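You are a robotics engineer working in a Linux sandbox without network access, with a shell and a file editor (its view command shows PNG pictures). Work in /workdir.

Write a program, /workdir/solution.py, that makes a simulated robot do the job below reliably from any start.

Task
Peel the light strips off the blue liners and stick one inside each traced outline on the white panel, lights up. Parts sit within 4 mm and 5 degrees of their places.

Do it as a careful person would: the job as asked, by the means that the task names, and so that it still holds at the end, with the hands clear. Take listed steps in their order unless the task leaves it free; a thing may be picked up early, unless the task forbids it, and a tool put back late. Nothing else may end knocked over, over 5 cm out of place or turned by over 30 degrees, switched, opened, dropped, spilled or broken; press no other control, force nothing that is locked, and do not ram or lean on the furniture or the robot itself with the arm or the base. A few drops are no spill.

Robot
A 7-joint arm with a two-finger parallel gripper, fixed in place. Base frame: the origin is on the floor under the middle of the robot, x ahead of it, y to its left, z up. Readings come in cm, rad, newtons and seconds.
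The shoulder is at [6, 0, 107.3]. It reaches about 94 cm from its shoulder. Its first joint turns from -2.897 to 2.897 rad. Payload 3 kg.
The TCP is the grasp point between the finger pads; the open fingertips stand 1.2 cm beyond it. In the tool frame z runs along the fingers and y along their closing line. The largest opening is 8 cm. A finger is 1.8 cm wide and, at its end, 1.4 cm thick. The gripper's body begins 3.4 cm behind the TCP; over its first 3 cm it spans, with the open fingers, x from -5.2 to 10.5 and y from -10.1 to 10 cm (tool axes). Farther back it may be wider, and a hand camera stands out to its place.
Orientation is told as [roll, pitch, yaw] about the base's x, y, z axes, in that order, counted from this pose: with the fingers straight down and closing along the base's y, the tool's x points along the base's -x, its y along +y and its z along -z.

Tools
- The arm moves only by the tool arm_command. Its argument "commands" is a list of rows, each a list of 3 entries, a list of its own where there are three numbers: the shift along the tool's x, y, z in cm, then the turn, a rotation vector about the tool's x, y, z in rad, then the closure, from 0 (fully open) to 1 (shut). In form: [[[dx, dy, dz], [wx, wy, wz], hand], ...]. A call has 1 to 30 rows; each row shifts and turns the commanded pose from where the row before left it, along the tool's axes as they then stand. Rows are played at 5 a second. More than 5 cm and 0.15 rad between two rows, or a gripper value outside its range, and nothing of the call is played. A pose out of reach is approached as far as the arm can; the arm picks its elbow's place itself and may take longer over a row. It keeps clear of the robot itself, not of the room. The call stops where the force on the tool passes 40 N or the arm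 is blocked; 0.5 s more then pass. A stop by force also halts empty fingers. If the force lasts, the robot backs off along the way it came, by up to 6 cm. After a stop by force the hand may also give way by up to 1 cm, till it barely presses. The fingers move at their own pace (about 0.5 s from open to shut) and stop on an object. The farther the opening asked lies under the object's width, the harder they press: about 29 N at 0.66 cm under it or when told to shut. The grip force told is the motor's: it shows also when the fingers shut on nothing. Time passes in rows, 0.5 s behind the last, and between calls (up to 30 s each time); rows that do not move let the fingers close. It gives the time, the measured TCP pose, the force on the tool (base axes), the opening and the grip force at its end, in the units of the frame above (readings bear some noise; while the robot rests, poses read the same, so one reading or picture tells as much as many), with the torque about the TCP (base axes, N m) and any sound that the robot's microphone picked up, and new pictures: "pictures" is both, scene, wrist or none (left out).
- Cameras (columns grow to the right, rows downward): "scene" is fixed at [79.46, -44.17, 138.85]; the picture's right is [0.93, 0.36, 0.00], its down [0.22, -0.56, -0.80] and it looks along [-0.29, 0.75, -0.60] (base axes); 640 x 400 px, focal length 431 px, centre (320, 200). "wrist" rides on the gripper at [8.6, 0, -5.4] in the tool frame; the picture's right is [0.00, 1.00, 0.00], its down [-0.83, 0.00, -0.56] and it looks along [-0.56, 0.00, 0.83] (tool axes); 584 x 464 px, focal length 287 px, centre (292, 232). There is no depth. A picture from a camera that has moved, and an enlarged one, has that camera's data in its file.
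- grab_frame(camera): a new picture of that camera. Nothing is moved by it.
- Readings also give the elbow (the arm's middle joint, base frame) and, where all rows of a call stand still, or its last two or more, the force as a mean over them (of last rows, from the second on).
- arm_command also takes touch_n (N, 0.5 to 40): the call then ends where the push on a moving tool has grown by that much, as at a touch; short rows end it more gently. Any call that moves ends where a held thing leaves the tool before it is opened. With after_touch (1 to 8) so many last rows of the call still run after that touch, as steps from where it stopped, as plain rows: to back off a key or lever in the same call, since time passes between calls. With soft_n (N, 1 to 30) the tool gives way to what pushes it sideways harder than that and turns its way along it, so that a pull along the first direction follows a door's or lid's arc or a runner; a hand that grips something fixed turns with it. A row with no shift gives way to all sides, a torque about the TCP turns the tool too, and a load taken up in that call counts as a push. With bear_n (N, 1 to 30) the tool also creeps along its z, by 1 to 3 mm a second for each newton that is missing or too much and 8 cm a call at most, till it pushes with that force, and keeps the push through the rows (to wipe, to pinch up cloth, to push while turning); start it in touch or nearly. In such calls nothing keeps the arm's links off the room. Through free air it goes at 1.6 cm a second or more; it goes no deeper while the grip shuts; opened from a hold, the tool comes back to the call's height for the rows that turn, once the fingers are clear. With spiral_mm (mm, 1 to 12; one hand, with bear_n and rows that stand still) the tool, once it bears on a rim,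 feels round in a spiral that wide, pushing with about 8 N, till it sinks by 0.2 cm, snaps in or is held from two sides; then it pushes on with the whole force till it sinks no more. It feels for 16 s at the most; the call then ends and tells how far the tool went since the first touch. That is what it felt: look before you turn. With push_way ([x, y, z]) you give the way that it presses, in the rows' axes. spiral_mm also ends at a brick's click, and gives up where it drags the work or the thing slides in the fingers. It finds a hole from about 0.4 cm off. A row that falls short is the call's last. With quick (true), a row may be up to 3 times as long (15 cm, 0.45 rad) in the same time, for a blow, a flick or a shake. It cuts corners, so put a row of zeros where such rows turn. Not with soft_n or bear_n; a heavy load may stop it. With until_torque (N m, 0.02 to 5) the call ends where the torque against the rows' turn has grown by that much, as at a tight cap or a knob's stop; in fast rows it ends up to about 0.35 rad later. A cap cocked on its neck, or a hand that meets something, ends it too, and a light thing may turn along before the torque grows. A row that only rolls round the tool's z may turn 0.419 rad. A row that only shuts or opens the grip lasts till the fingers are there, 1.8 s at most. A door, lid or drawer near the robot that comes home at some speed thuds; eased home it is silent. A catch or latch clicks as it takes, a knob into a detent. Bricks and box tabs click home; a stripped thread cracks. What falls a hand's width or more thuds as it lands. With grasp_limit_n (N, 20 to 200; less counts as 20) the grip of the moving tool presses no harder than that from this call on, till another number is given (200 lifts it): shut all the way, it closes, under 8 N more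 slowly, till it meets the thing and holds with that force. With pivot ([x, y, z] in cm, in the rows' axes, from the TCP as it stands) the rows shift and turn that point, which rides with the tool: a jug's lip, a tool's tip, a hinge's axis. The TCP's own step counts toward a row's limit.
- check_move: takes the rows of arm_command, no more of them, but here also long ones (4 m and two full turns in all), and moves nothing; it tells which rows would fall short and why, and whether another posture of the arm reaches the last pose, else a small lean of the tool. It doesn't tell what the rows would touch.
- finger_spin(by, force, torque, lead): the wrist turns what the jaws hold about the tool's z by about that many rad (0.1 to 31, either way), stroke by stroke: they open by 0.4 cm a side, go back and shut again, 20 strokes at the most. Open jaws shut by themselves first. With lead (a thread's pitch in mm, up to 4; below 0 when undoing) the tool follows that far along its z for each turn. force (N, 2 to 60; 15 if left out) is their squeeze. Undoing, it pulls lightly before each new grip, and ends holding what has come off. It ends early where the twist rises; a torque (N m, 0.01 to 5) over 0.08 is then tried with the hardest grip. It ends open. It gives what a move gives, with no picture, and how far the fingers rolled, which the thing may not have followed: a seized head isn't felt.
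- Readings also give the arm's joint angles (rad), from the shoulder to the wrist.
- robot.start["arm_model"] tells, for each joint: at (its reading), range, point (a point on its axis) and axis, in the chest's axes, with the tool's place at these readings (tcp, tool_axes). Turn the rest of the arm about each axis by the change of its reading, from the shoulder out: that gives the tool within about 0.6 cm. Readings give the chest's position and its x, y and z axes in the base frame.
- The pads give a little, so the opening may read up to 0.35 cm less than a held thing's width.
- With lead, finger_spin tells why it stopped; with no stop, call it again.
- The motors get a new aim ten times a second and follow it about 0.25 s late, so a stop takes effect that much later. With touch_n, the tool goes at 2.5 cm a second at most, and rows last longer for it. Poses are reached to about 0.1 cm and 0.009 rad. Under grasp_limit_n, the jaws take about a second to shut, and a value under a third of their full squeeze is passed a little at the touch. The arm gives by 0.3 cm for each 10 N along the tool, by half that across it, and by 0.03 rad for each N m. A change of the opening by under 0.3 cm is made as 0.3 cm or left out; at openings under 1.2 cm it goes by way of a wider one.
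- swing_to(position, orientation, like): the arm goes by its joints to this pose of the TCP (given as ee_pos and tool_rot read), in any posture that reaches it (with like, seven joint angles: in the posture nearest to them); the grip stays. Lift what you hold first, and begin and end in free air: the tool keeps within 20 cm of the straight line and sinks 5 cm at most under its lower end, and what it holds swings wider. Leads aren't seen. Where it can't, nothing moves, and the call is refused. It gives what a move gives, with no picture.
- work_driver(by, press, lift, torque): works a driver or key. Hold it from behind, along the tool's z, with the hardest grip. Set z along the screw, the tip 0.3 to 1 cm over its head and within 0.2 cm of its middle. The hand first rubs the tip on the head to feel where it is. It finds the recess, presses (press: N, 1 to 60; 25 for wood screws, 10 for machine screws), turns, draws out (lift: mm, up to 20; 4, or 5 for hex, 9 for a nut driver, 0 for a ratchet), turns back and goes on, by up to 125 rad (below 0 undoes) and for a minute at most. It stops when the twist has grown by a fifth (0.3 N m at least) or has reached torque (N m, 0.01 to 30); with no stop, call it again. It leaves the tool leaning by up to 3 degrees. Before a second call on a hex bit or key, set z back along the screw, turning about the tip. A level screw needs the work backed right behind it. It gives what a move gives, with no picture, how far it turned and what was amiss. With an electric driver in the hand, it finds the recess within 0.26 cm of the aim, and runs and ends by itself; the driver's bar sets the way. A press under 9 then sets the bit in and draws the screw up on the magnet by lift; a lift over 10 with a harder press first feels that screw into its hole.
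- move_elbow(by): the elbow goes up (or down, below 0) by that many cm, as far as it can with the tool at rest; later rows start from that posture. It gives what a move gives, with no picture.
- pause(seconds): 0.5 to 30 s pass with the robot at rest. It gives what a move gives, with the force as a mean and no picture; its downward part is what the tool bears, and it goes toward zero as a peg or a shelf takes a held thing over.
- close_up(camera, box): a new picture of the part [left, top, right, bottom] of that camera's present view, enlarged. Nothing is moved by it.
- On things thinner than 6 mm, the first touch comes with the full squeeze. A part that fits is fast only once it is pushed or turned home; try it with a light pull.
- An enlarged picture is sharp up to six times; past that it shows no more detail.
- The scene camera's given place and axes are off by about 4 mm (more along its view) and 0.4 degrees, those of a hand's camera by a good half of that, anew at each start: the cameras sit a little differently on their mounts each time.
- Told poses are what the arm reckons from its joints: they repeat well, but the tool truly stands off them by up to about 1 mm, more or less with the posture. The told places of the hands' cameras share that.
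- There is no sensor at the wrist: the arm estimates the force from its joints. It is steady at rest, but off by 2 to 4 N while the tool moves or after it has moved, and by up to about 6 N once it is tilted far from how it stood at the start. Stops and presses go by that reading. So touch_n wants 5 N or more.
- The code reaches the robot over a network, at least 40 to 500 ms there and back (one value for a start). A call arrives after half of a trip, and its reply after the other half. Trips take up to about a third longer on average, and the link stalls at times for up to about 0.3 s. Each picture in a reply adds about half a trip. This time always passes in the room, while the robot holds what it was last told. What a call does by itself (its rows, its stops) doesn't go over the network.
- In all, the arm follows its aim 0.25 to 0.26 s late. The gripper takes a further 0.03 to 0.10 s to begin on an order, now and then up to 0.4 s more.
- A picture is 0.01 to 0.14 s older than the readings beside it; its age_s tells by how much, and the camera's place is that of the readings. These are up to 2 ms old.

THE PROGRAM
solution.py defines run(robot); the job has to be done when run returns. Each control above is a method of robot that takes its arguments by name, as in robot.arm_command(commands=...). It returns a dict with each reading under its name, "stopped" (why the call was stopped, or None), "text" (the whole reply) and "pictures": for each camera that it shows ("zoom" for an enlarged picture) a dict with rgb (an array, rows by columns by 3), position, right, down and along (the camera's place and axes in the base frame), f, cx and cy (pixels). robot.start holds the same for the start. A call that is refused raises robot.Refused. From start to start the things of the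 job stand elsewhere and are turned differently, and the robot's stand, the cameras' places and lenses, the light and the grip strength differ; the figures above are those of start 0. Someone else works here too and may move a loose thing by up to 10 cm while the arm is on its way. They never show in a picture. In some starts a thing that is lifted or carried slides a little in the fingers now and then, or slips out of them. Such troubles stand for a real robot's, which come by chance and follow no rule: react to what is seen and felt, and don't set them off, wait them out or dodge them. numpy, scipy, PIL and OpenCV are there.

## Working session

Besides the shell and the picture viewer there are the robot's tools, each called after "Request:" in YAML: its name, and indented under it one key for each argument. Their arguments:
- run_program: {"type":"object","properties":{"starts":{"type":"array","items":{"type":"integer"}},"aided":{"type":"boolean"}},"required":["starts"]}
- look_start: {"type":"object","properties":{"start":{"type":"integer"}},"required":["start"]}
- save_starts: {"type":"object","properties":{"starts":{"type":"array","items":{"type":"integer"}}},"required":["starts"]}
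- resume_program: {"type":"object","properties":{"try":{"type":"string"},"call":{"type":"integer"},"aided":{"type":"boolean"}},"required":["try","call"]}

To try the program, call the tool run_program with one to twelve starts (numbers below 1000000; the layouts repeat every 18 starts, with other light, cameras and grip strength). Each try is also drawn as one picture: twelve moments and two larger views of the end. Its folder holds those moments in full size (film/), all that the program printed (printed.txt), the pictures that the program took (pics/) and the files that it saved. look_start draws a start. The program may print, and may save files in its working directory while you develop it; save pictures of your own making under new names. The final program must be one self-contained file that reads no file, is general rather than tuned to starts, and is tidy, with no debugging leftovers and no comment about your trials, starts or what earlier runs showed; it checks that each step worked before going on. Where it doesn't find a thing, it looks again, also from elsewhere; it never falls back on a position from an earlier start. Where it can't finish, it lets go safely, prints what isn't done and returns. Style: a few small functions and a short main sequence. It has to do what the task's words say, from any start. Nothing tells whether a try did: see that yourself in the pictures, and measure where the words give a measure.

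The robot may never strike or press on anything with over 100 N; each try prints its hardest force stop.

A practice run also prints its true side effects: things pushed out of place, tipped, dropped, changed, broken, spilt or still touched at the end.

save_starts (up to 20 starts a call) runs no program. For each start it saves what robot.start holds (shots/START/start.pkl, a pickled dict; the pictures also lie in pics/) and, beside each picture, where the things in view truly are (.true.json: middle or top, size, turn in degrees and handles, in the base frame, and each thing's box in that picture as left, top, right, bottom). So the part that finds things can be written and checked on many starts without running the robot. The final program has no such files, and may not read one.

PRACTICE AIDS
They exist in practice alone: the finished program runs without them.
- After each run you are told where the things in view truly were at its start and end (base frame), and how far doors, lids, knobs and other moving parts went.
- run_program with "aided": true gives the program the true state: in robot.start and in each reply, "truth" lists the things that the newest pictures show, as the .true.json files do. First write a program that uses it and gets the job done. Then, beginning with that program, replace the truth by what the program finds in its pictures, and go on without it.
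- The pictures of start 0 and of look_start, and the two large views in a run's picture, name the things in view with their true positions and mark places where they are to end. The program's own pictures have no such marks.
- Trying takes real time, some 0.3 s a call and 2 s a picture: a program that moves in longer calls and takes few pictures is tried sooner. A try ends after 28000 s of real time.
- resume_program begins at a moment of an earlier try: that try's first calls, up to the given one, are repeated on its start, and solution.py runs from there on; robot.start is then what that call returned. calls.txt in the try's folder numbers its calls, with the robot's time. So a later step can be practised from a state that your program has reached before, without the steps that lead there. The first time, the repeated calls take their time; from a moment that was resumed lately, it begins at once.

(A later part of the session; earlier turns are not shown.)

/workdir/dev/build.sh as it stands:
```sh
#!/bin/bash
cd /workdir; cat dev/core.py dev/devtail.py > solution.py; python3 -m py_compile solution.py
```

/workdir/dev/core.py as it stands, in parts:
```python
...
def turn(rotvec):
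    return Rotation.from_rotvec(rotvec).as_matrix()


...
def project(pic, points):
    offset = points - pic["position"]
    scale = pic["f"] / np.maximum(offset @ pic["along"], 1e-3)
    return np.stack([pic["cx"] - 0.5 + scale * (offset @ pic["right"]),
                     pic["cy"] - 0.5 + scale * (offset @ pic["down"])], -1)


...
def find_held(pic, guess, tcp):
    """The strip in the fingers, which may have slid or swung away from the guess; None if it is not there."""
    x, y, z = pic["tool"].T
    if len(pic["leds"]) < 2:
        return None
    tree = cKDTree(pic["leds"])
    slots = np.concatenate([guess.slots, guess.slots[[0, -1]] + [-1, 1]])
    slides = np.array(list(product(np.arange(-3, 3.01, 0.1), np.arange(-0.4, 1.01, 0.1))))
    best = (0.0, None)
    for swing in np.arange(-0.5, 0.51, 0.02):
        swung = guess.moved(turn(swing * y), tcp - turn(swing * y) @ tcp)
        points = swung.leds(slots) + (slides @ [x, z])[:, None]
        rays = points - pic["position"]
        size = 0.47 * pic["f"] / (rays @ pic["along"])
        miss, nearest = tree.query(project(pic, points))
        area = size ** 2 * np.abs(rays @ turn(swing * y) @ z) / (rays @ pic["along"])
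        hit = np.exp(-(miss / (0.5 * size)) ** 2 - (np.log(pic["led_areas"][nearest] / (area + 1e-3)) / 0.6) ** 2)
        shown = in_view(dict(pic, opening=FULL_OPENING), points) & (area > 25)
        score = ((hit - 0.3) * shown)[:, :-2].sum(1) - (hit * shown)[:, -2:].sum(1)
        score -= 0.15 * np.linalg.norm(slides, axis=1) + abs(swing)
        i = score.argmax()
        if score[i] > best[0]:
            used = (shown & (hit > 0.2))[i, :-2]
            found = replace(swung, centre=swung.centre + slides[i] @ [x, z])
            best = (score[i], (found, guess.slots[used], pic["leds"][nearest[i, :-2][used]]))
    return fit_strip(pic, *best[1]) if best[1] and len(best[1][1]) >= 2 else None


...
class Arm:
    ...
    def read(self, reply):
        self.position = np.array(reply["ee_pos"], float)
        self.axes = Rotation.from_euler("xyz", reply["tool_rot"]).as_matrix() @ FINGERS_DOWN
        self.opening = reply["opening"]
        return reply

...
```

```bash
cd /workdir && sed -n 290,545p dev/core.py
```

```text
        shown = in_view(dict(pic, opening=FULL_OPENING), points) & (area > 25)
        score = ((hit - 0.3) * shown)[:, :-2].sum(1) - (hit * shown)[:, -2:].sum(1)
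        score -= 0.15 * np.linalg.norm(slides, axis=1) + abs(swing)
        i = score.argmax()
        if score[i] > best[0]:
            used = (shown & (hit > 0.2))[i, :-2]
            found = replace(swung, centre=swung.centre + slides[i] @ [x, z])
            best = (score[i], (found, guess.slots[used], pic["leds"][nearest[i, :-2][used]]))
    return fit_strip(pic, *best[1]) if best[1] and len(best[1][1]) >= 2 else None


# ---------------------------------------------------------------- finding the panel and its outlines

def find_blue(pics):
    """The middle of the blue that two pictures agree on, at the height where they agree best."""
    masks = [blue_mask(pic) for pic in pics]
    best = (0.2, None)
    for z in np.arange(40, 100, 0.5):
        points = grid(z * UP, 0, 110, 110, 1.0)
        votes = np.array([sample(pic, mask, points) for pic, mask in zip(pics, masks)])
        both = np.nan_to_num(votes.min(0))
        score = both.sum() / (np.nansum(votes.max(0)) + 100)
        if score > best[0]:
            blue = np.nan_to_num(np.fmin.reduce(votes)) > 0.5
            _, labels = cv2.connectedComponents(cv2.dilate(blue.astype(np.uint8), np.ones((5, 5))))
            best = (score, points[blue & (labels == np.bincount(labels.ravel(), both.ravel()).argmax())].mean(0))
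    return best[1]


def find_panel(pic, blue):
    """The large white rectangle next to the blue, with its axis in the direction of reading."""
    step, inset = 0.25, 4.0
    points = grid(blue, 0, 60, 60, step)
    red = sample(pic, pic["rgb"][..., 0], points)
    level = cv2.threshold(red[np.isfinite(red)].astype(np.uint8), 0, 255, cv2.THRESH_OTSU)[0]
    white = cv2.morphologyEx((red > level).astype(np.uint8), cv2.MORPH_CLOSE, np.ones((3, 3)))
    count, labels = cv2.connectedComponents((cv2.distanceTransform(white, cv2.DIST_L2, 5) * step > inset).astype(np.uint8))
    for core in sorted((points[labels == k] for k in range(1, count)), key=lambda c: np.linalg.norm(c.mean(0) - blue)):
        (x, y), sides, angle = cv2.minAreaRect(core[:, :2].astype(np.float32))
        if len(core) * step ** 2 > max(200, 0.93 * np.prod(sides)):
            axis = heading(np.radians(angle + (0 if sides[0] > sides[1] else 90)))
            centre = np.array([x, y, blue[2]])
            axis *= np.sign(np.cross(axis, centre - blue)[2])
            panel = Slab(centre, axis, max(sides) + 2 * inset, min(sides) + 2 * inset)
            if in_view(pic, replace(panel, length=panel.length + 2, width=panel.width + 2).rim()).all():
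                return panel
    return None


def find_liner(pic, panel, z):
    """The long blue liner in front of the panel."""
    points = grid(panel.at(0.0) + (z - panel.centre[2]) * UP, panel.yaw, panel.length / 2, 40, 0.25)
    blue = np.nan_to_num(sample(pic, blue_mask(pic), points)) > 0.5
    band = blue.mean(1) > 0.25
    if not band.any():
        raise Setback("the liner was not seen")
    points = points[band][:, blue[band].any(0)]
    along, across = panel.local(points)
    return Slab((points[0, 0] + points[-1, -1]) / 2, panel.axis, np.ptp(along), np.ptp(across))


def ink_maps(pics, panel, z, step):
    points = grid(np.append(panel.centre[:2], z), panel.yaw, panel.length / 2 - 0.8, panel.width / 2 - 0.8, step)
    return points, np.array([sample(pic, pic["ink"], points) for pic in pics])


def panel_height(pics, panel):
    """The level at which the lines on the panel coincide in all views."""
    def agreement(z):
        maps = np.nan_to_num(ink_maps(pics, panel, z, 0.1)[1])
        return (maps.sum(0) ** 2 - (maps ** 2).sum(0)).sum()
    rough = max(panel.centre[2] + np.arange(-1.5, 1.5, 0.1), key=agreement)
    return max(rough + np.arange(-0.08, 0.09, 0.02), key=agreement)


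def line_map(pics, panel):
    """A function that tells, from 0 to 1, how clearly a line is drawn at points of the panel."""
    step = 0.05
    points, maps = ink_maps(pics, panel, panel.centre[2], step)
    lines = np.nansum(maps, 0) / np.maximum(np.isfinite(maps).sum(0), 1)
    lines = cv2.GaussianBlur(np.minimum(lines / (np.percentile(lines, 97) + 1e-6), 1).astype(np.float32), (0, 0), 1.4)
    corner = replace(panel, centre=points[0, 0])
    return lambda p: cv2.remap(lines, *(c.astype(np.float32) / step for c in corner.local(p)), cv2.INTER_LINEAR)


def outline_candidates(lines, panel, angle):
    """Scored places, turned by this angle on the panel, where all four sides of an outline are drawn."""
    step, cos, sin = 0.1, abs(np.cos(angle)), abs(np.sin(angle))
    points = grid(panel.centre, panel.yaw + angle, (panel.length * cos + panel.width * sin) / 2,
                  (panel.length * sin + panel.width * cos) / 2, step)
    image = lines(points)
    w = round((WIDTH / 2 + OUTLINE_MARGIN) / step)
    ends = cv2.blur(image, (1, 2 * w - 3))
    for kind, length in LENGTH.items():
        k = round((length / 2 + OUTLINE_MARGIN) / step)
        sides = cv2.blur(image, (k | 1, 1))
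        parts = [np.roll(sides, (i, j), (0, 1)) for i in (-w, w) for j in (-k // 2, k // 2)]
        parts += [np.roll(ends, j, 1) for j in (-k, k)]
        score = np.min(parts, 0) - cv2.blur(image, (2 * k - 7, 5))
        peaks = (score > 0.2) & (score == cv2.dilate(score, np.ones((9, 9))))
        for value, point in zip(score[peaks], points[peaks]):
            yield value, Strip.of(kind, point, heading(panel.yaw + angle))


def find_outlines(pics, panel):
    """The places of the strips' tops, in the order of the instruction card: letter by letter, then the underline."""
    lines = line_map(pics, panel)
    candidates = [c for angle in np.radians(np.arange(180)) for c in outline_candidates(lines, panel, angle)]
    places = []
    for _, place in sorted(candidates, key=lambda c: -c[0]):
        if all(other.distance(place.rim()).min() > 0 for other in places):
            def shifted(x):
                return nudged(place, np.array([x[0], x[1], 0, x[2] / place.length, 0]))

            def faintness(x):
                outline = replace(shifted(x), length=place.length + 2 * OUTLINE_MARGIN, width=WIDTH + 2 * OUTLINE_MARGIN)
                return -lines(outline.rim()[None]).mean()
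            simplex = np.vstack([np.zeros(3), 0.07 * np.eye(3)])
            best = minimize(faintness, simplex[0], method="Nelder-Mead", options={"initial_simplex": simplex, "xatol": 0.003})
            places.append(shifted(best.x).moved(np.eye(3), HEIGHT * UP))
    # Short bars are held by their ends, so they go before the stem that they meet.
    return sorted(places, key=lambda p: (p.kind == UNDERLINE, round(panel.local(p.centre)[0] - p.length * (p.kind == SHORT))))


# ---------------------------------------------------------------- the arm

class Arm:
    def __init__(self, robot):
        self.robot = robot
        self.shoulder = np.add(robot.start["chest position"], robot.start["arm_model"]["point"][1])
        self.mount = np.zeros(6)
        self.closure = 0.0
        self.read(robot.start)

    def read(self, reply):
        self.position = np.array(reply["ee_pos"], float)
        self.axes = Rotation.from_euler("xyz", reply["tool_rot"]).as_matrix() @ FINGERS_DOWN
        self.opening = reply["opening"]
        return reply

    def lean_and_yaw(self, position, axes):
        """The tool's lean as a rotation vector, and its yaw within the range of the last joint."""
        lean = turn_between(-UP, axes[:, 2])
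        middle = yaw_of(position - self.shoulder) + np.pi / 4
        return lean, middle + wrap(yaw_of(-turn(-lean) @ axes[:, 0]) - middle)

    def reaches(self, position, axes):
        outward = position - self.shoulder
        twist = self.lean_and_yaw(position, axes)[1] - yaw_of(outward)
        sideways = outward - (outward @ axes[:, 2]) * axes[:, 2]
        wrist = outward - TCP_TO_WRIST * axes[:, 2] - WRIST_OFFSET * sideways / np.linalg.norm(sideways)
        return np.linalg.norm(wrist) < WRIST_REACH and -1.85 < twist < 3.3

    def rows_to(self, position, axes, step):
        """Rows along the straight line to a pose, easing in and out."""
        (lean0, yaw0), (lean1, yaw1) = self.lean_and_yaw(self.position, self.axes), self.lean_and_yaw(position, axes)
        count = 1 + int(1.25 * max(np.linalg.norm(position - self.position) / step,
                                   (abs(yaw1 - yaw0) + np.linalg.norm(lean1 - lean0)) / 0.14))
        rows, last = [], (self.position, self.axes)
        for t in np.arange(1, count + 1) / count:
            t -= 0.24 * np.sin(2 * np.pi * t) / (2 * np.pi)
            pose = (self.position + t * (position - self.position),
                    turn(lean0 + t * (lean1 - lean0)) @ tool_axes(yaw0 + t * (yaw1 - yaw0)))
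            rows.append([(last[1].T @ (pose[0] - last[0])).tolist(),
                         Rotation.from_matrix(last[1].T @ pose[1]).as_rotvec().tolist(), self.closure])
            last = pose
        return rows

    def play(self, rows, **options):
        """Plays rows and tells why they were stopped, if they were."""
        for first in range(0, len(rows), 30):
            stopped = self.read(self.robot.arm_command(commands=rows[first:first + 30], **options))["stopped"]
            if stopped:
                return stopped
        return None

    def move(self, position, axes=None, step=4.8):
        axes = self.axes if axes is None else axes
        for _ in range(3):
            stopped = self.play(self.rows_to(position, axes, step))
            if stopped:
                raise Setback(stopped)
            if np.linalg.norm(self.position - position) < 0.3:
                return
        raise Setback("the arm did not reach its aim")

    def rise_to(self, z):
        if self.position[2] < z - 0.3:
            self.move(np.append(self.position[:2], z), step=3.0)

    def feel_down_to(self, z):
        """Goes straight down, gently, and tells whether the tool touched something on the way."""
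        return bool(self.play(self.rows_to(np.append(self.position[:2], z), self.axes, 0.25), touch_n=6))

    def press(self):
        """Presses down with about 10 N for a second, through the arm's own give."""
        down = self.axes.T @ (-0.3 * UP)
        self.play([[(share * down).tolist(), [0, 0, 0], self.closure] for share in (0.5, 0.5, 0, 0, 0, 0, 0, -0.5, -0.5)])

    def open_to(self, opening):
        closure = float(np.clip(1 - opening / FULL_OPENING, 0, 1))
        if closure != self.closure:
            self.closure = closure
            self.play([[[0, 0, 0], [0, 0, 0], closure]])

    def picture(self):
        self.read(self.robot.pause(seconds=0.5))
        pic = dict(self.robot.grab_frame(camera="wrist")["pictures"]["wrist"], tool=self.axes, opening=self.opening)
        pic["leds"], pic["led_areas"] = find_leds(pic)
        return remounted(pic, self.mount)

    def view_from(self, camera, yaw, pitch):
        """A picture from this place of the camera, or from as near to it as the arm reaches."""
        axes = tool_axes(yaw, pitch)
        position = camera - axes @ CAMERA
        for _ in range(30):
            if not self.reaches(position, axes):
                position = position - heading(yaw_of(position - self.shoulder))
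        self.rise_to(min(position[2], self.position[2] + 8))
        self.move(position, axes)
        return self.picture()


# ---------------------------------------------------------------- what lies where

@dataclass
class Bench:
    panel: Slab
    liner: Slab
    places: list
    strips: list
    stray_leds: np.ndarray

    def update(self, pic):
        """Takes in the strips that a picture shows and forgets those that are plainly gone; gives those shown."""
        z = self.panel.centre[2]
        seen = []
        for rough, slots, pixels in led_rows(pic, z + HEIGHT / 2):
            top = z + HEIGHT if self.panel.distance(rough.centre) < 0 else self.liner.centre[2] + HEIGHT - 0.1
            centre = on_level(pic, project(pic, rough.centre[None]), top)[0]
            seen.append(fit_strip(pic, replace(rough, centre=centre), slots, pixels))
        for strip in seen:
            same = [s for s in self.strips if s.distance(strip.leds()).min() < -0.1 and s not in seen]
            if not any(s.seen_from < 0.8 * strip.seen_from and self.still_there(s, pic) for s in same):
                self.strips = [s for s in self.strips if s not in same] + [strip]
        self.strips = [s for s in self.strips if s in seen or self.still_there(s, pic)]
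        points = on_level(pic, pic["leds"], z + HEIGHT / 2)
        known = np.any([s.distance(points) < 0.6 for s in self.strips] or [np.zeros(len(points))], 0)
        self.stray_leds = points[~known & (pic["led_areas"] > 20)]
        return seen

    @staticmethod
    def still_there(strip, pic):
        leds = strip.leds()
        leds = leds[in_view(pic, leds) & (np.linalg.norm(leds - pic["position"], axis=1) < 36)]
        if len(leds) < 2 or not len(pic["leds"]):
```

```bash
cd /workdir && ls runs/009_start1 runs/009_start1/film; sed -n 1,75p runs/009_start1/log.txt | grep "  cmd" | tail -42 | cut -c1-250
```

```text
runs/009_start1:
calls.txt
film
film.png
log.txt
pics
pics.pkl
places.pkl
printed.txt
solution.py

runs/009_start1/film:
00_0s.png
01_21s.png
02_51s.png
03_75s.png
04_98s.png
05_122s.png
06_162s.png
07_201s.png
08_248s.png
09_308s.png
10_384s.png
11_468s.png
[1 2s]   cmd 3 [37.75, 41.28, 109.3] [0.0, 0.0, 0.0] F [1.7, 0.9, -0.7] op 8.0 q [0.894, -0.096, 0.023, 2.124, 0.002, 1.114, 0.913] 
[2 3s]   cmd 3 [37.83, 41.31, 114.29] [0.0, 0.0, 0.0] F [0.6, 0.5, -2.4] op 8.0 q [0.885, -0.122, 0.028, 2.023, 0.003, 1.241, 0.911] 
[3 5s]   cmd 8 [49.79, 29.08, 114.31] [0.005, 0.299, 0.593] F [0.8, 1.3, -0.6] op 8.0 q [0.719, 0.089, -0.14, 1.73, 0.012, 1.623, -0.016] 
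[6 10s]   cmd 15 [32.52, 35.62, 92.51] [-0.002, 0.0, -0.719] F [1.4, 0.6, -0.3] op 8.0 q [0.824, -0.061, 0.108, 2.571, 0.012, 0.634, 1.641] 
[9 13s]   cmd 2 [32.52, 35.61, 96.29] [-0.002, 0.0, -0.717] F [0.8, 0.6, -1.3] op 8.0 q [0.82, -0.145, 0.112, 2.545, 0.024, 0.744, 1.63] 
[10 16s]   cmd 11 [62.23, 9.88, 96.36] [-0.002, 0.299, 0.187] F [-1.2, 1.0, -1.1] op 8.0 q [0.466, 0.368, -0.321, 1.831, 0.106, 1.26, -0.089] 
[13 19s]   cmd 9 [40.24, 32.91, 92.78] [0.002, 0.581, 0.785] F [0.4, 0.7, -2.1] op 8.0 q [0.791, 0.316, -0.023, 1.998, -0.002, 1.41, -0.019] 
[16 22s]   cmd 2 [40.32, 32.87, 95.65] [0.005, 0.579, 0.786] F [0.4, 0.7, -1.6] op 8.0 q [0.785, 0.272, -0.019, 1.977, -0.002, 1.471, -0.019] 
[17 24s]   cmd 8 [21.96, 52.51, 95.71] [-0.002, 0.402, 1.285] F [0.1, -0.7, -0.6] op 8.0 q [1.108, 0.368, 0.188, 1.833, -0.066, 1.351, 0.04] 
[20 28s]   cmd 13 [42.34, 24.43, 92.57] [-0.001, -0.002, 2.285] F [-0.1, 2.3, -1.3] op 8.0 q [0.677, -0.08, -0.087, 2.592, -0.007, 0.628, -1.688] 
[23 33s]   cmd 15 [35.98, 28.52, 91.48] [0.004, -0.101, 0.78] F [2.2, 1.8, -1.1] op 8.0 q [0.625, -0.147, 0.143, 2.742, 0.058, 0.445, -0.063] 
[26 37s]   cmd 6 [37.0, 50.83, 88.94] [-0.005, 0.171, 0.784] F [1.4, 0.4, -0.1] op 8.0 q [0.829, 0.463, 0.201, 1.899, -0.066, 0.956, 0.276] 
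[29 40s]   cmd 4 [47.65, 40.11, 88.94] [0.0, 0.168, 0.785] F [0.6, 0.2, -1.1] op 8.0 q [0.644, 0.415, 0.131, 1.97, -0.07, 0.929, 0.028] 
[32 43s]   cmd 4 [58.16, 29.63, 88.88] [0.004, 0.175, 0.787] F [0.0, 1.4, -0.8] op 8.0 q [0.473, 0.469, 0.058, 1.878, -0.08, 0.967, -0.208] 
[35 51s]   cmd 1 [58.15, 29.62, 88.87] [0.002, 0.175, 0.785] F [0.1, 1.3, -0.9] op 2.4 q [0.475, 0.468, 0.056, 1.88, -0.084, 0.965, -0.204] 
[36 53s]   cmd 7 [34.12, 29.22, 81.72] [-0.002, -0.005, 0.782] F [1.2, 1.5, -1.5] op 2.4 q [0.627, 0.168, 0.155, 2.702, -0.101, 0.271, 0.096] 
[39 55s]   cmd 2 [34.07, 29.16, 77.24] [0.002, -0.002, 0.784] F [0.7, 1.9, -0.8] op 2.4 q [0.674, 0.325, 0.089, 2.669, -0.183, 0.15, 0.155] 
[40 57s]   cmd 8 [34.01, 29.15, 75.71] [0.002, -0.002, 0.784] F [0.5, 0.5, 1.0] op 2.4 q [0.698, 0.377, 0.063, 2.655, -0.199, 0.112, 0.171] 
[41 58s]   cmd 1 [34.01, 29.15, 75.71] [0.002, -0.002, 0.784] F [0.7, 2.5, 0.6] op 1.12 q [0.698, 0.377, 0.061, 2.655, -0.199, 0.11, 0.171] 
[42 59s]   cmd 2 [34.01, 29.12, 78.99] [0.0, -0.002, 0.784] F [-0.5, -1.6, -0.8] op 1.12 q [0.646, 0.262, 0.124, 2.686, -0.159, 0.197, 0.138] 
[43 62s]   cmd 8 [34.49, 57.78, 78.88] [0.004, -0.002, 1.063] F [1.5, 0.6, -1.7] op 1.12 q [0.934, 0.712, 0.185, 1.822, -0.202, 0.625, 0.176] 
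[46 64s]   cmd 1 [34.42, 57.74, 77.86] [-0.002, 0.005, 1.063] F [-0.1, 1.4, -2.7] op 1.12 q [0.941, 0.735, 0.178, 1.81, -0.209, 0.621, 0.183] 
[47 65s]   cmd 1 [34.4, 57.85, 77.66] [-0.002, 0.005, 1.063] F [0.5, 0.6, -2.0] op 1.12 q [0.942, 0.74, 0.178, 1.806, -0.209, 0.62, 0.185] 
[48 67s]   cmd 9 [34.46, 57.8, 76.42] [-0.002, 0.005, 1.063] F [0.6, 0.1, -0.1] op 1.12 q [0.946, 0.766, 0.173, 1.798, -0.215, 0.602, 0.187] stopped in row 8: the force on the tool changed by as much as was asked; the commanded pose now lies on the r
[49 69s]   cmd 9 [34.45, 57.79, 76.4] [-0.002, 0.005, 1.063] F [0.1, 0.2, -0.1] op 1.12 q [0.946, 0.766, 0.173, 1.798, -0.215, 0.6, 0.187] 
[50 71s]   cmd 1 [34.45, 57.8, 76.41] [-0.002, 0.005, 1.063] F [0.2, 0.3, -0.2] op 2.02 q [0.946, 0.766, 0.173, 1.798, -0.215, 0.6, 0.187] 
[51 72s]   cmd 2 [34.4, 57.76, 78.99] [-0.002, 0.005, 1.063] F [2.1, -0.4, -0.4] op 2.02 q [0.935, 0.71, 0.185, 1.819, -0.206, 0.637, 0.182] 
[52 72s]   cmd 1 [34.41, 57.75, 79.98] [-0.002, 0.005, 1.063] F [1.6, -0.1, 0.3] op 2.02 q [0.932, 0.689, 0.19, 1.826, -0.202, 0.651, 0.18] 
[53 74s]   cmd 1 [34.42, 57.76, 79.99] [-0.002, 0.005, 1.063] F [1.6, -0.1, 0.2] op 2.4 q [0.932, 0.689, 0.19, 1.826, -0.201, 0.651, 0.18] 
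[54 74s]   cmd 1 [34.45, 57.83, 82.36] [0.003, -0.001, 1.063] F [0.9, 0.9, -0.6] op 2.4 q [0.92, 0.642, 0.204, 1.838, -0.188, 0.679, 0.168] 
[57 78s]   cmd 7 [10.11, 46.79, 81.36] [-0.005, -0.005, 1.375] F [0.9, -0.3, -1.4] op 2.4 q [1.105, 0.314, 0.332, 2.487, -0.3, 0.368, 0.328] 
[60 80s]   cmd 2 [10.07, 46.75, 76.97] [0.004, 0.0, 1.384] F [1.4, 0.4, -0.9] op 2.4 q [1.159, 0.443, 0.255, 2.45, -0.389, 0.279, 0.382] 
[61 83s]   cmd 9 [10.09, 46.81, 75.41] [0.004, -0.002, 1.386] F [0.4, 0.2, -0.1] op 2.4 q [1.187, 0.489, 0.222, 2.433, -0.417, 0.248, 0.403] 
[62 84s]   cmd 1 [10.1, 46.8, 75.41] [0.004, 0.0, 1.386] F [0.5, 0.2, -0.1] op 1.12 q [1.187, 0.489, 0.222, 2.433, -0.417, 0.25, 0.403] 
[63 85s]   cmd 2 [10.05, 46.75, 78.88] [0.004, 0.0, 1.384] F [-0.1, 1.2, -2.5] op 1.12 q [1.122, 0.387, 0.3, 2.468, -0.353, 0.319, 0.354] 
[64 87s]   cmd 8 [37.8, 54.57, 78.96] [-0.005, 0.002, 0.503] F [0.0, -0.1, -1.0] op 1.12 q [0.946, 0.675, 0.099, 1.874, -0.117, 0.6, 0.618] 
[67 89s]   cmd 1 [37.73, 54.45, 77.86] [0.005, 0.005, 0.513] F [1.5, 1.3, -1.8] op 1.12 q [0.935, 0.696, 0.108, 1.876, -0.113, 0.578, 0.602] 
[68 90s]   cmd 1 [37.7, 54.6, 77.76] [-0.002, 0.007, 0.513] F [1.1, 0.8, -1.2] op 1.12 q [0.942, 0.702, 0.103, 1.866, -0.119, 0.586, 0.607] 
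[69 92s]   cmd 10 [37.68, 54.54, 76.4] [-0.002, 0.007, 0.513] F [0.9, 0.0, 0.4] op 1.12 q [0.944, 0.73, 0.099, 1.859, -0.122, 0.565, 0.611] stopped in row 8: the force on the tool changed by as much as was asked; the commanded pose now lies on the ro
[70 95s]   cmd 9 [37.67, 54.53, 76.39] [-0.003, 0.007, 0.513] F [1.0, 0.1, 0.3] op 1.12 q [0.944, 0.73, 0.099, 1.857, -0.122, 0.567, 0.611] 
[71 96s]   cmd 1 [37.67, 54.53, 76.39] [-0.003, 0.007, 0.513] F [1.1, 0.2, 0.1] op 2.02 q [0.944, 0.731, 0.099, 1.857, -0.122, 0.567, 0.611] 
```

View /workdir/runs/009_start1/film.png

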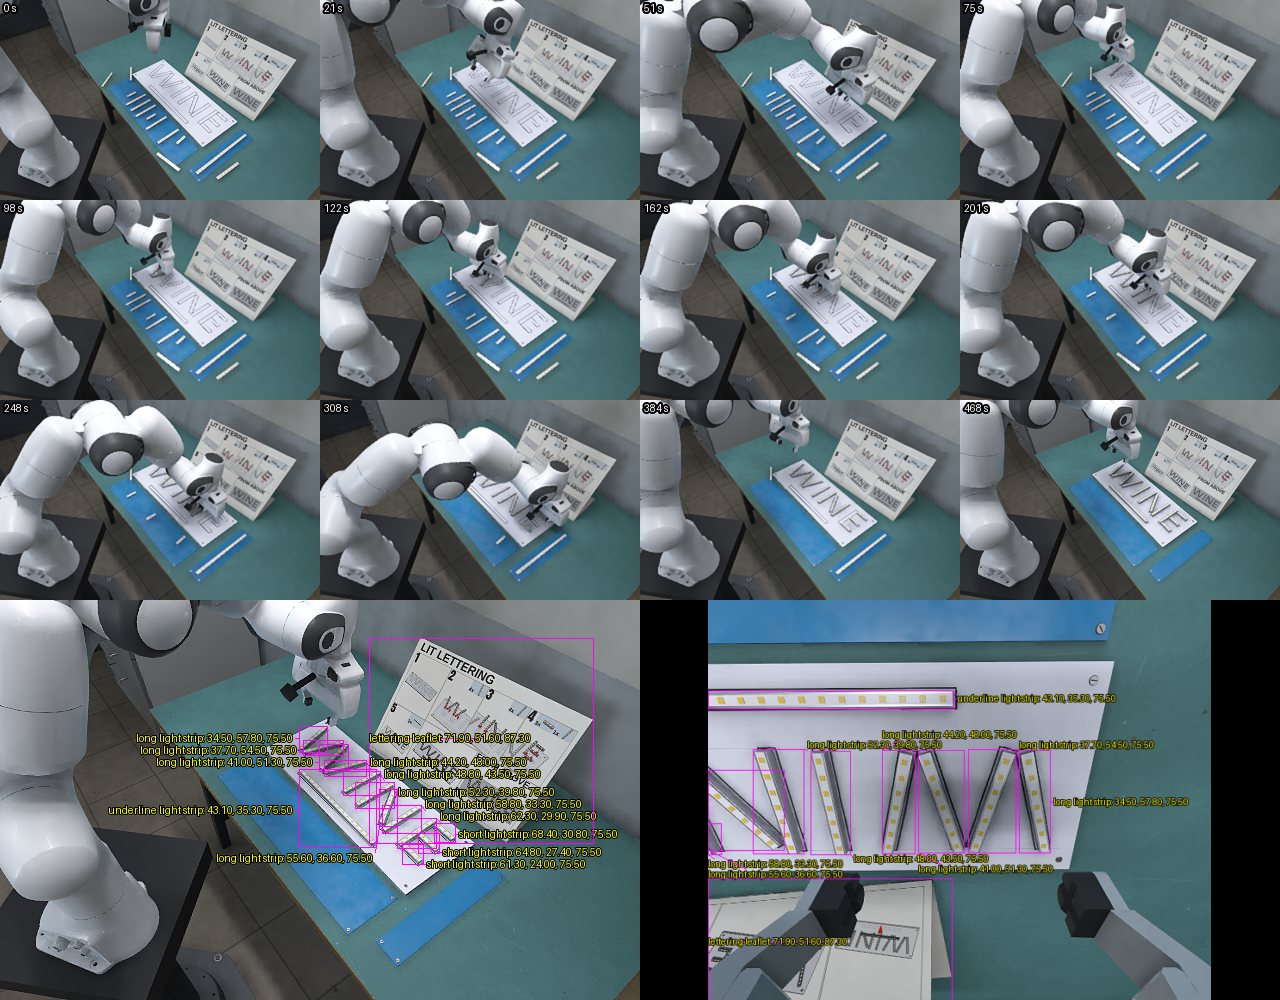

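```bash
cd /workdir && sed -n 540,566p dev/core.py; cat runs/009_start1/printed.txt | cut -c1-300 | head -20; nproc; free -g
```

```text
    @staticmethod
    def still_there(strip, pic):
        leds = strip.leds()
        leds = leds[in_view(pic, leds) & (np.linalg.norm(leds - pic["position"], axis=1) < 36)]
        if len(leds) < 2 or not len(pic["leds"]):
            return len(leds) < 2
        return np.median(cKDTree(on_level(pic, pic["leds"], strip.centre[2])).query(leds)[0]) < 0.45

    def strip_at(self, place):
        near = [s for s in self.strips if s.kind == place.kind and s.misfit(place) < 2.0]
        return min(near, key=place.misfit, default=None)

    def loose(self, kind):
        taken = [self.strip_at(place) for place in self.places]
        return [s for s in self.strips if s.kind == kind and s not in taken]

    def obstacles(self, strip, ignore=None):
        """Points on the rims of everything that stands as high as this strip."""
        things = [s for s in self.strips if s is not strip and s is not ignore]
        things += [Slab(point, heading(0), 1.6, 1.6) for point in self.stray_leds]
        things += [self.panel] if strip.centre[2] - HEIGHT < self.panel.centre[2] - 0.3 else []
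        points = np.concatenate([thing.rim() for thing in things] + [np.zeros((0, 3))])
        return points[strip.distance(points) < 6]

    def free_spot(self, strip):
        """The roomiest place on the liner, for putting a strip down and taking it anew."""
solution.py:289: RuntimeWarning: invalid value encountered in log
  hit = np.exp(-(miss / (0.5 * size)) ** 2 - (np.log(pic["led_areas"][nearest] / (area + 1e-3)) / 0.6) ** 2)
Done: 13 strips lie inside their outlines.
2
               total        used        free      shared  buff/cache   available
Mem:               3           0           3           0           0           3
Swap:              0           0           0
```

```bash
cd /workdir && python3 - <<'E'
s=open('dev/core.py').read()
s=s.replace('''        size = 0.47 * pic["f"] / (rays @ pic["along"])
        miss, nearest = tree.query(project(pic, points))
        area = size ** 2 * np.abs(rays @ turn(swing * y) @ z) / (rays @ pic["along"])
''','''        depth = np.maximum(rays @ pic["along"], 0.1)
        size = 0.47 * pic["f"] / depth
        miss, nearest = tree.query(project(pic, points))
        area = size ** 2 * np.abs(rays @ turn(swing * y) @ z) / depth
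''')
open('dev/core.py','w').write(s)
E
bash dev/build.sh
```

```text
(no output)
```

Request:
run_program:
  starts: [9,0,2,5]
  aided: true

```text
start 9: the program ran to its end; ended at 851 s after 652 calls; force stops 0; side effects: none; picture: runs/010_start9/film.png
truly, at the start (base frame, cm): long light strip middle [25.5, 48.1, 74.5], turned -2.0 degrees; long light strip middle [61.1, 11.7, 74.8], turned -136.0 degrees; long light strip middle [33.5, 33.1, 74.6], turned -49.0 degrees; long light strip middle [54.1, 23.3, 74.8], turned 45.0 degrees; long light strip middle [38.7, 38.7, 74.8], turned -163.0 degrees; long light strip middle [65.1, 4.9, 74.8], turned 6.0 degrees; long light strip middle [48.2, 29.2, 74.8], turned 45.0 degrees; long light strip middle [57.1, 20.3, 74.8], turned 45.0 degrees; long light strip middle [45.2, 32.2, 74.8], turned 45.0 degrees; short light strip middle [43.5, 21.7, 74.5], turned -29.0 degrees; short light strip middle [76.7, 12.1, 74.7], turned -148.0 degrees; short light strip middle [36.2, 47.0, 74.8], turned 175.0 degrees; underline light strip middle [91.9, 11.9, 74.7], turned 132.0 degrees
truly, at the end (base frame, cm): long light strip middle [72.9, 33.4, 75.5], turned 45.0 degrees; long light strip middle [66.4, 39.8, 75.5], turned -135.0 degrees; long light strip middle [58.4, 48.0, 75.5], turned 29.0 degrees; long light strip middle [69.7, 36.6, 75.5], turned -103.0 degrees; long light strip middle [48.5, 57.7, 75.5], turned 61.0 degrees; long light strip middle [55.0, 51.2, 75.5], turned 61.0 degrees; long light strip middle [62.9, 43.4, 75.5], turned 45.0 degrees; long light strip middle [51.9, 54.6, 75.5], turned 29.0 degrees; short light strip middle [66.6, 10.8, 74.8], turned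 -135.0 degrees; lettering leaflet middle [74.9, 63.2, 87.3], turned -51.0 degrees
Not done: the short strip at [82.3 30.9].
Not done: the underline strip at [57.1 35.3].

start 0: the program ran to its end; ended at 1479 s after 1046 calls; force stops 0; side effects: none; picture: runs/010_start0/film.png
truly, at the start (base frame, cm): long light strip middle [29.8, 47.6, 74.8], turned 45.0 degrees; long light strip middle [57.3, 23.8, 74.8], turned 52.0 degrees; long light strip middle [25.9, 54.4, 74.7], turned 132.0 degrees; long light strip middle [39.7, 37.5, 74.8], turned 45.0 degrees; long light strip middle [49.1, 27.7, 74.8], turned 78.0 degrees; long light strip middle [57.1, 9.5, 74.5], turned -37.0 degrees; long light strip middle [45.5, 21.2, 74.5], turned -49.0 degrees; long light strip middle [61.1, 15.6, 74.8], turned -76.0 degrees; long light strip middle [35.6, 38.8, 74.8], turned -132.0 degrees; short light strip middle [23.5, 46.7, 74.7], turned -127.0 degrees; short light strip middle [81.2, 25.3, 74.5], turned 30.0 degrees; short light strip middle [73.7, 16.9, 74.7], turned -31.0 degrees; underline light strip middle [87.0, 14.9, 74.7], turned 71.0 degrees
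truly, at the end (base frame, cm): long light strip middle [62.8, 43.3, 75.5], turned 45.0 degrees; long light strip middle [51.5, 54.8, 75.5], turned 61.0 degrees; long light strip middle [59.3, 47.0, 75.5], turned 45.0 degrees; long light strip middle [45.0, 61.3, 75.5], turned 61.0 degrees; long light strip middle [54.8, 51.6, 75.5], turned 29.0 degrees; long light strip middle [72.9, 33.3, 75.5], turned 45.0 degrees; long light strip middle [69.4, 36.8, 75.5], turned 45.0 degrees; long light strip middle [66.2, 40.2, 75.5], turned -103.0 degrees; long light strip middle [48.2, 58.1, 75.5], turned -151.0 degrees; short light strip middle [71.9, 27.5, 75.5], turned 135.0 degrees; short light strip middle [63.0, 14.3, 74.8], turned 46.0 degrees; short light strip middle [75.4, 30.9, 75.5], turned -45.0 degrees; underline light strip middle [53.6, 38.9, 75.5], turned -45.0 degrees; lettering leaflet middle [72.2, 67.6, 87.3], turned -47.0 degrees
Not done: the short strip at [78.8 34.5].

start 2: the program crashed; ended at 478 s after 419 calls; force stops 0; side effects: none; picture: runs/010_start2/film.png
truly, at the start (base frame, cm): long light strip middle [14.6, 43.7, 74.7], turned -71.0 degrees; long light strip middle [49.4, 13.8, 74.8], turned 45.0 degrees; long light strip middle [31.6, 31.6, 74.8], turned 45.0 degrees; long light strip middle [29.3, 34.6, 74.8], turned 39.0 degrees; long light strip middle [25.7, 37.5, 74.8], turned 45.0 degrees; long light strip middle [60.3, 3.8, 74.7], turned 55.0 degrees; long light strip middle [39.2, 27.6, 74.8], turned 45.0 degrees; long light strip middle [46.5, 16.8, 74.8], turned 45.0 degrees; long light strip middle [34.6, 28.6, 74.8], turned 45.0 degrees; short light strip middle [24.0, 44.4, 74.8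], turned 167.0 degrees; short light strip middle [69.2, 13.0, 74.5], turned -132.0 degrees; short light strip middle [47.7, 6.6, 74.8], turned -110.0 degrees; underline light strip middle [79.0, 5.3, 74.7], turned 79.0 degrees
truly, at the end (base frame, cm): long light strip middle [44.8, 38.0, 75.5], turned -135.0 degrees; long light strip middle [47.8, 44.5, 75.5], turned 29.0 degrees; long light strip middle [55.8, 36.4, 75.5], turned 45.0 degrees; long light strip middle [59.1, 33.1, 75.5], turned 77.0 degrees; long light strip middle [25.7, 37.5, 74.8], turned 45.0 degrees; long light strip middle [62.4, 29.9, 75.5], turned 45.0 degrees; long light strip middle [41.2, 51.0, 75.5], turned 29.0 degrees; long light strip middle [44.6, 47.8, 75.5], turned 61.0 degrees; long light strip middle [38.0, 54.2, 75.5], turned 61.0 degrees; short light strip middle [65.0, 20.4, 75.5], turned 135.0 degrees; short light strip middle [69.2, 13.0, 74.5], turned -132.0 degrees; short light strip middle [68.4, 23.9, 75.5], turned -45.0 degrees; underline light strip middle [46.6, 31.7, 76.2], turned -45.0 degrees; lettering leaflet middle [77.1, 44.6, 87.3], turned -43.0 degrees
the arm did not reach its aim; looking again
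the arm did not reach its aim; looking again
the arm did not reach its aim; looking again
the arm did not reach its aim; looking again
the arm did not reach its aim; looking again
the arm did not reach its aim; looking again
the arm did not reach its aim; looking again
the arm did not reach its aim; looking again
the arm did not reach its aim; looking again
the arm did not reach its aim; looking again
the arm did not reach its aim; looking again
the arm did not reach its aim; looking again
the arm did not reach its aim; looking again
the arm did not reach its aim; looking again
the arm did not reach its aim; looking again
the arm did not reach its aim; looking again
the arm did not reach its aim; looking again
the arm did not reach its aim; looking again
the arm did not reach its aim; looking again
the arm did not reach its aim; looking again
the arm did not reach its aim; looking again
the arm did not reach its aim; looking again
the arm did not reach its aim; looking again
the arm did not reach its aim; looking again
Traceback (most recent call last):
  File "solution.py", line 940, in run
    try: _run(_Robot(robot))
         ~~~~^^^^^^^^^^^^^^^
  File "solution.py", line 875, in run
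    todo = unfinished(arm, bench)
  File "solution.py", line 917, in g
    t = time.process_time(); r = f(*a, **k); after(r, time.process_time() - t, *a, **k); return r
                                 ~^^^^^^^^^
  File "solution.py", line 860, in unfinished
    bench.update(view_over(arm, bench.panel, along, -9, 23, 0.0, 0.17))
                 ~~~~~~~~~^^^^^^^^^^^^^^^^^^^^^^^^^^^^^^^^^^^^^^^^^^^^
  File "solution.py", line 686, in view_over
    return arm.view_from(panel.at(along, across) + height * UP, panel.yaw + np.pi / 2 + yaw, pitch)
           ~~~~~~~~~~~~~^^^^^^^^^^^^^^^^^^^^^^^^^^^^^^^^^^^^^^^^^^^^^^^^^^^^^^^^^^^^^^^^^^^^^^^^^^^
  File "solution.py", line 510, in view_from
    self.move(position, axes)
    ~~~~~~~~~^^^^^^^^^^^^^^^^
  File "solution.py", line 475, in move
    raise Setback("the arm did not reach its aim")
<run_path>.Setback: the arm did not reach its aim

start 5: the program ran to its end; ended at 688 s after 548 calls; force stops 0; side effects: none; picture: runs/010_start5/film.png
truly, at the start (base frame, cm): long light strip middle [9.7, 50.1, 74.5], turned -116.0 degrees; long light strip middle [42.4, 20.9, 74.8], turned 45.0 degrees; long light strip middle [20.6, 31.0, 74.5], turned 138.0 degrees; long light strip middle [32.5, 26.7, 74.8], turned -7.0 degrees; long light strip middle [18.6, 44.6, 74.8], turned 45.0 degrees; long light strip middle [48.3, 14.9, 74.8], turned 45.0 degrees; long light strip middle [30.3, 34.2, 74.8], turned -137.0 degrees; long light strip middle [39.4, 23.8, 74.8], turned 45.0 degrees; long light strip middle [27.5, 35.7, 74.8], turned 45.0 degrees; short light strip middle [18.7, 39.8, 74.8], turned -118.0 degrees; short light strip middle [59.4, 17.5, 74.6], turned 28.0 degrees; short light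 strip middle [53.6, 13.9, 74.7], turned 157.0 degrees; underline light strip middle [69.7, 10.9, 74.7], turned -168.0 degrees
truly, at the end (base frame, cm): long light strip middle [34.1, 58.0, 75.5], turned -151.0 degrees; long light strip middle [58.9, 33.3, 75.5], turned 45.0 degrees; long light strip middle [52.0, 40.2, 75.5], turned 77.0 degrees; long light strip middle [40.7, 51.6, 75.5], turned 29.0 degrees; long light strip middle [48.8, 43.5, 75.5], turned 45.0 degrees; long light strip middle [37.4, 54.9, 75.5], turned 61.0 degrees; long light strip middle [55.3, 36.9, 75.5], turned -135.0 degrees; long light strip middle [45.3, 46.9, 75.5], turned 45.0 degrees; long light strip middle [42.2, 32.7, 75.5], turned 38.0 degrees; short light strip middle [64.8, 34.4, 75.5], turned 136.0 degrees; short light strip middle [58.0, 27.6, 75.5], turned 135.0 degrees; short light strip middle [61.3, 30.9, 75.5], turned 137.0 degrees; underline light strip middle [39.6, 38.9, 76.2], turned -45.0 degrees; lettering leaflet middle [64.7, 57.9, 87.3], turned -49.0 degrees
stopped in row 6: the held thing left the tool; the commanded pose is now the measured one; looking again
Not done: the long strip at [30.9 61.3].
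Not done: the underline strip at [39.5 38.8].
```

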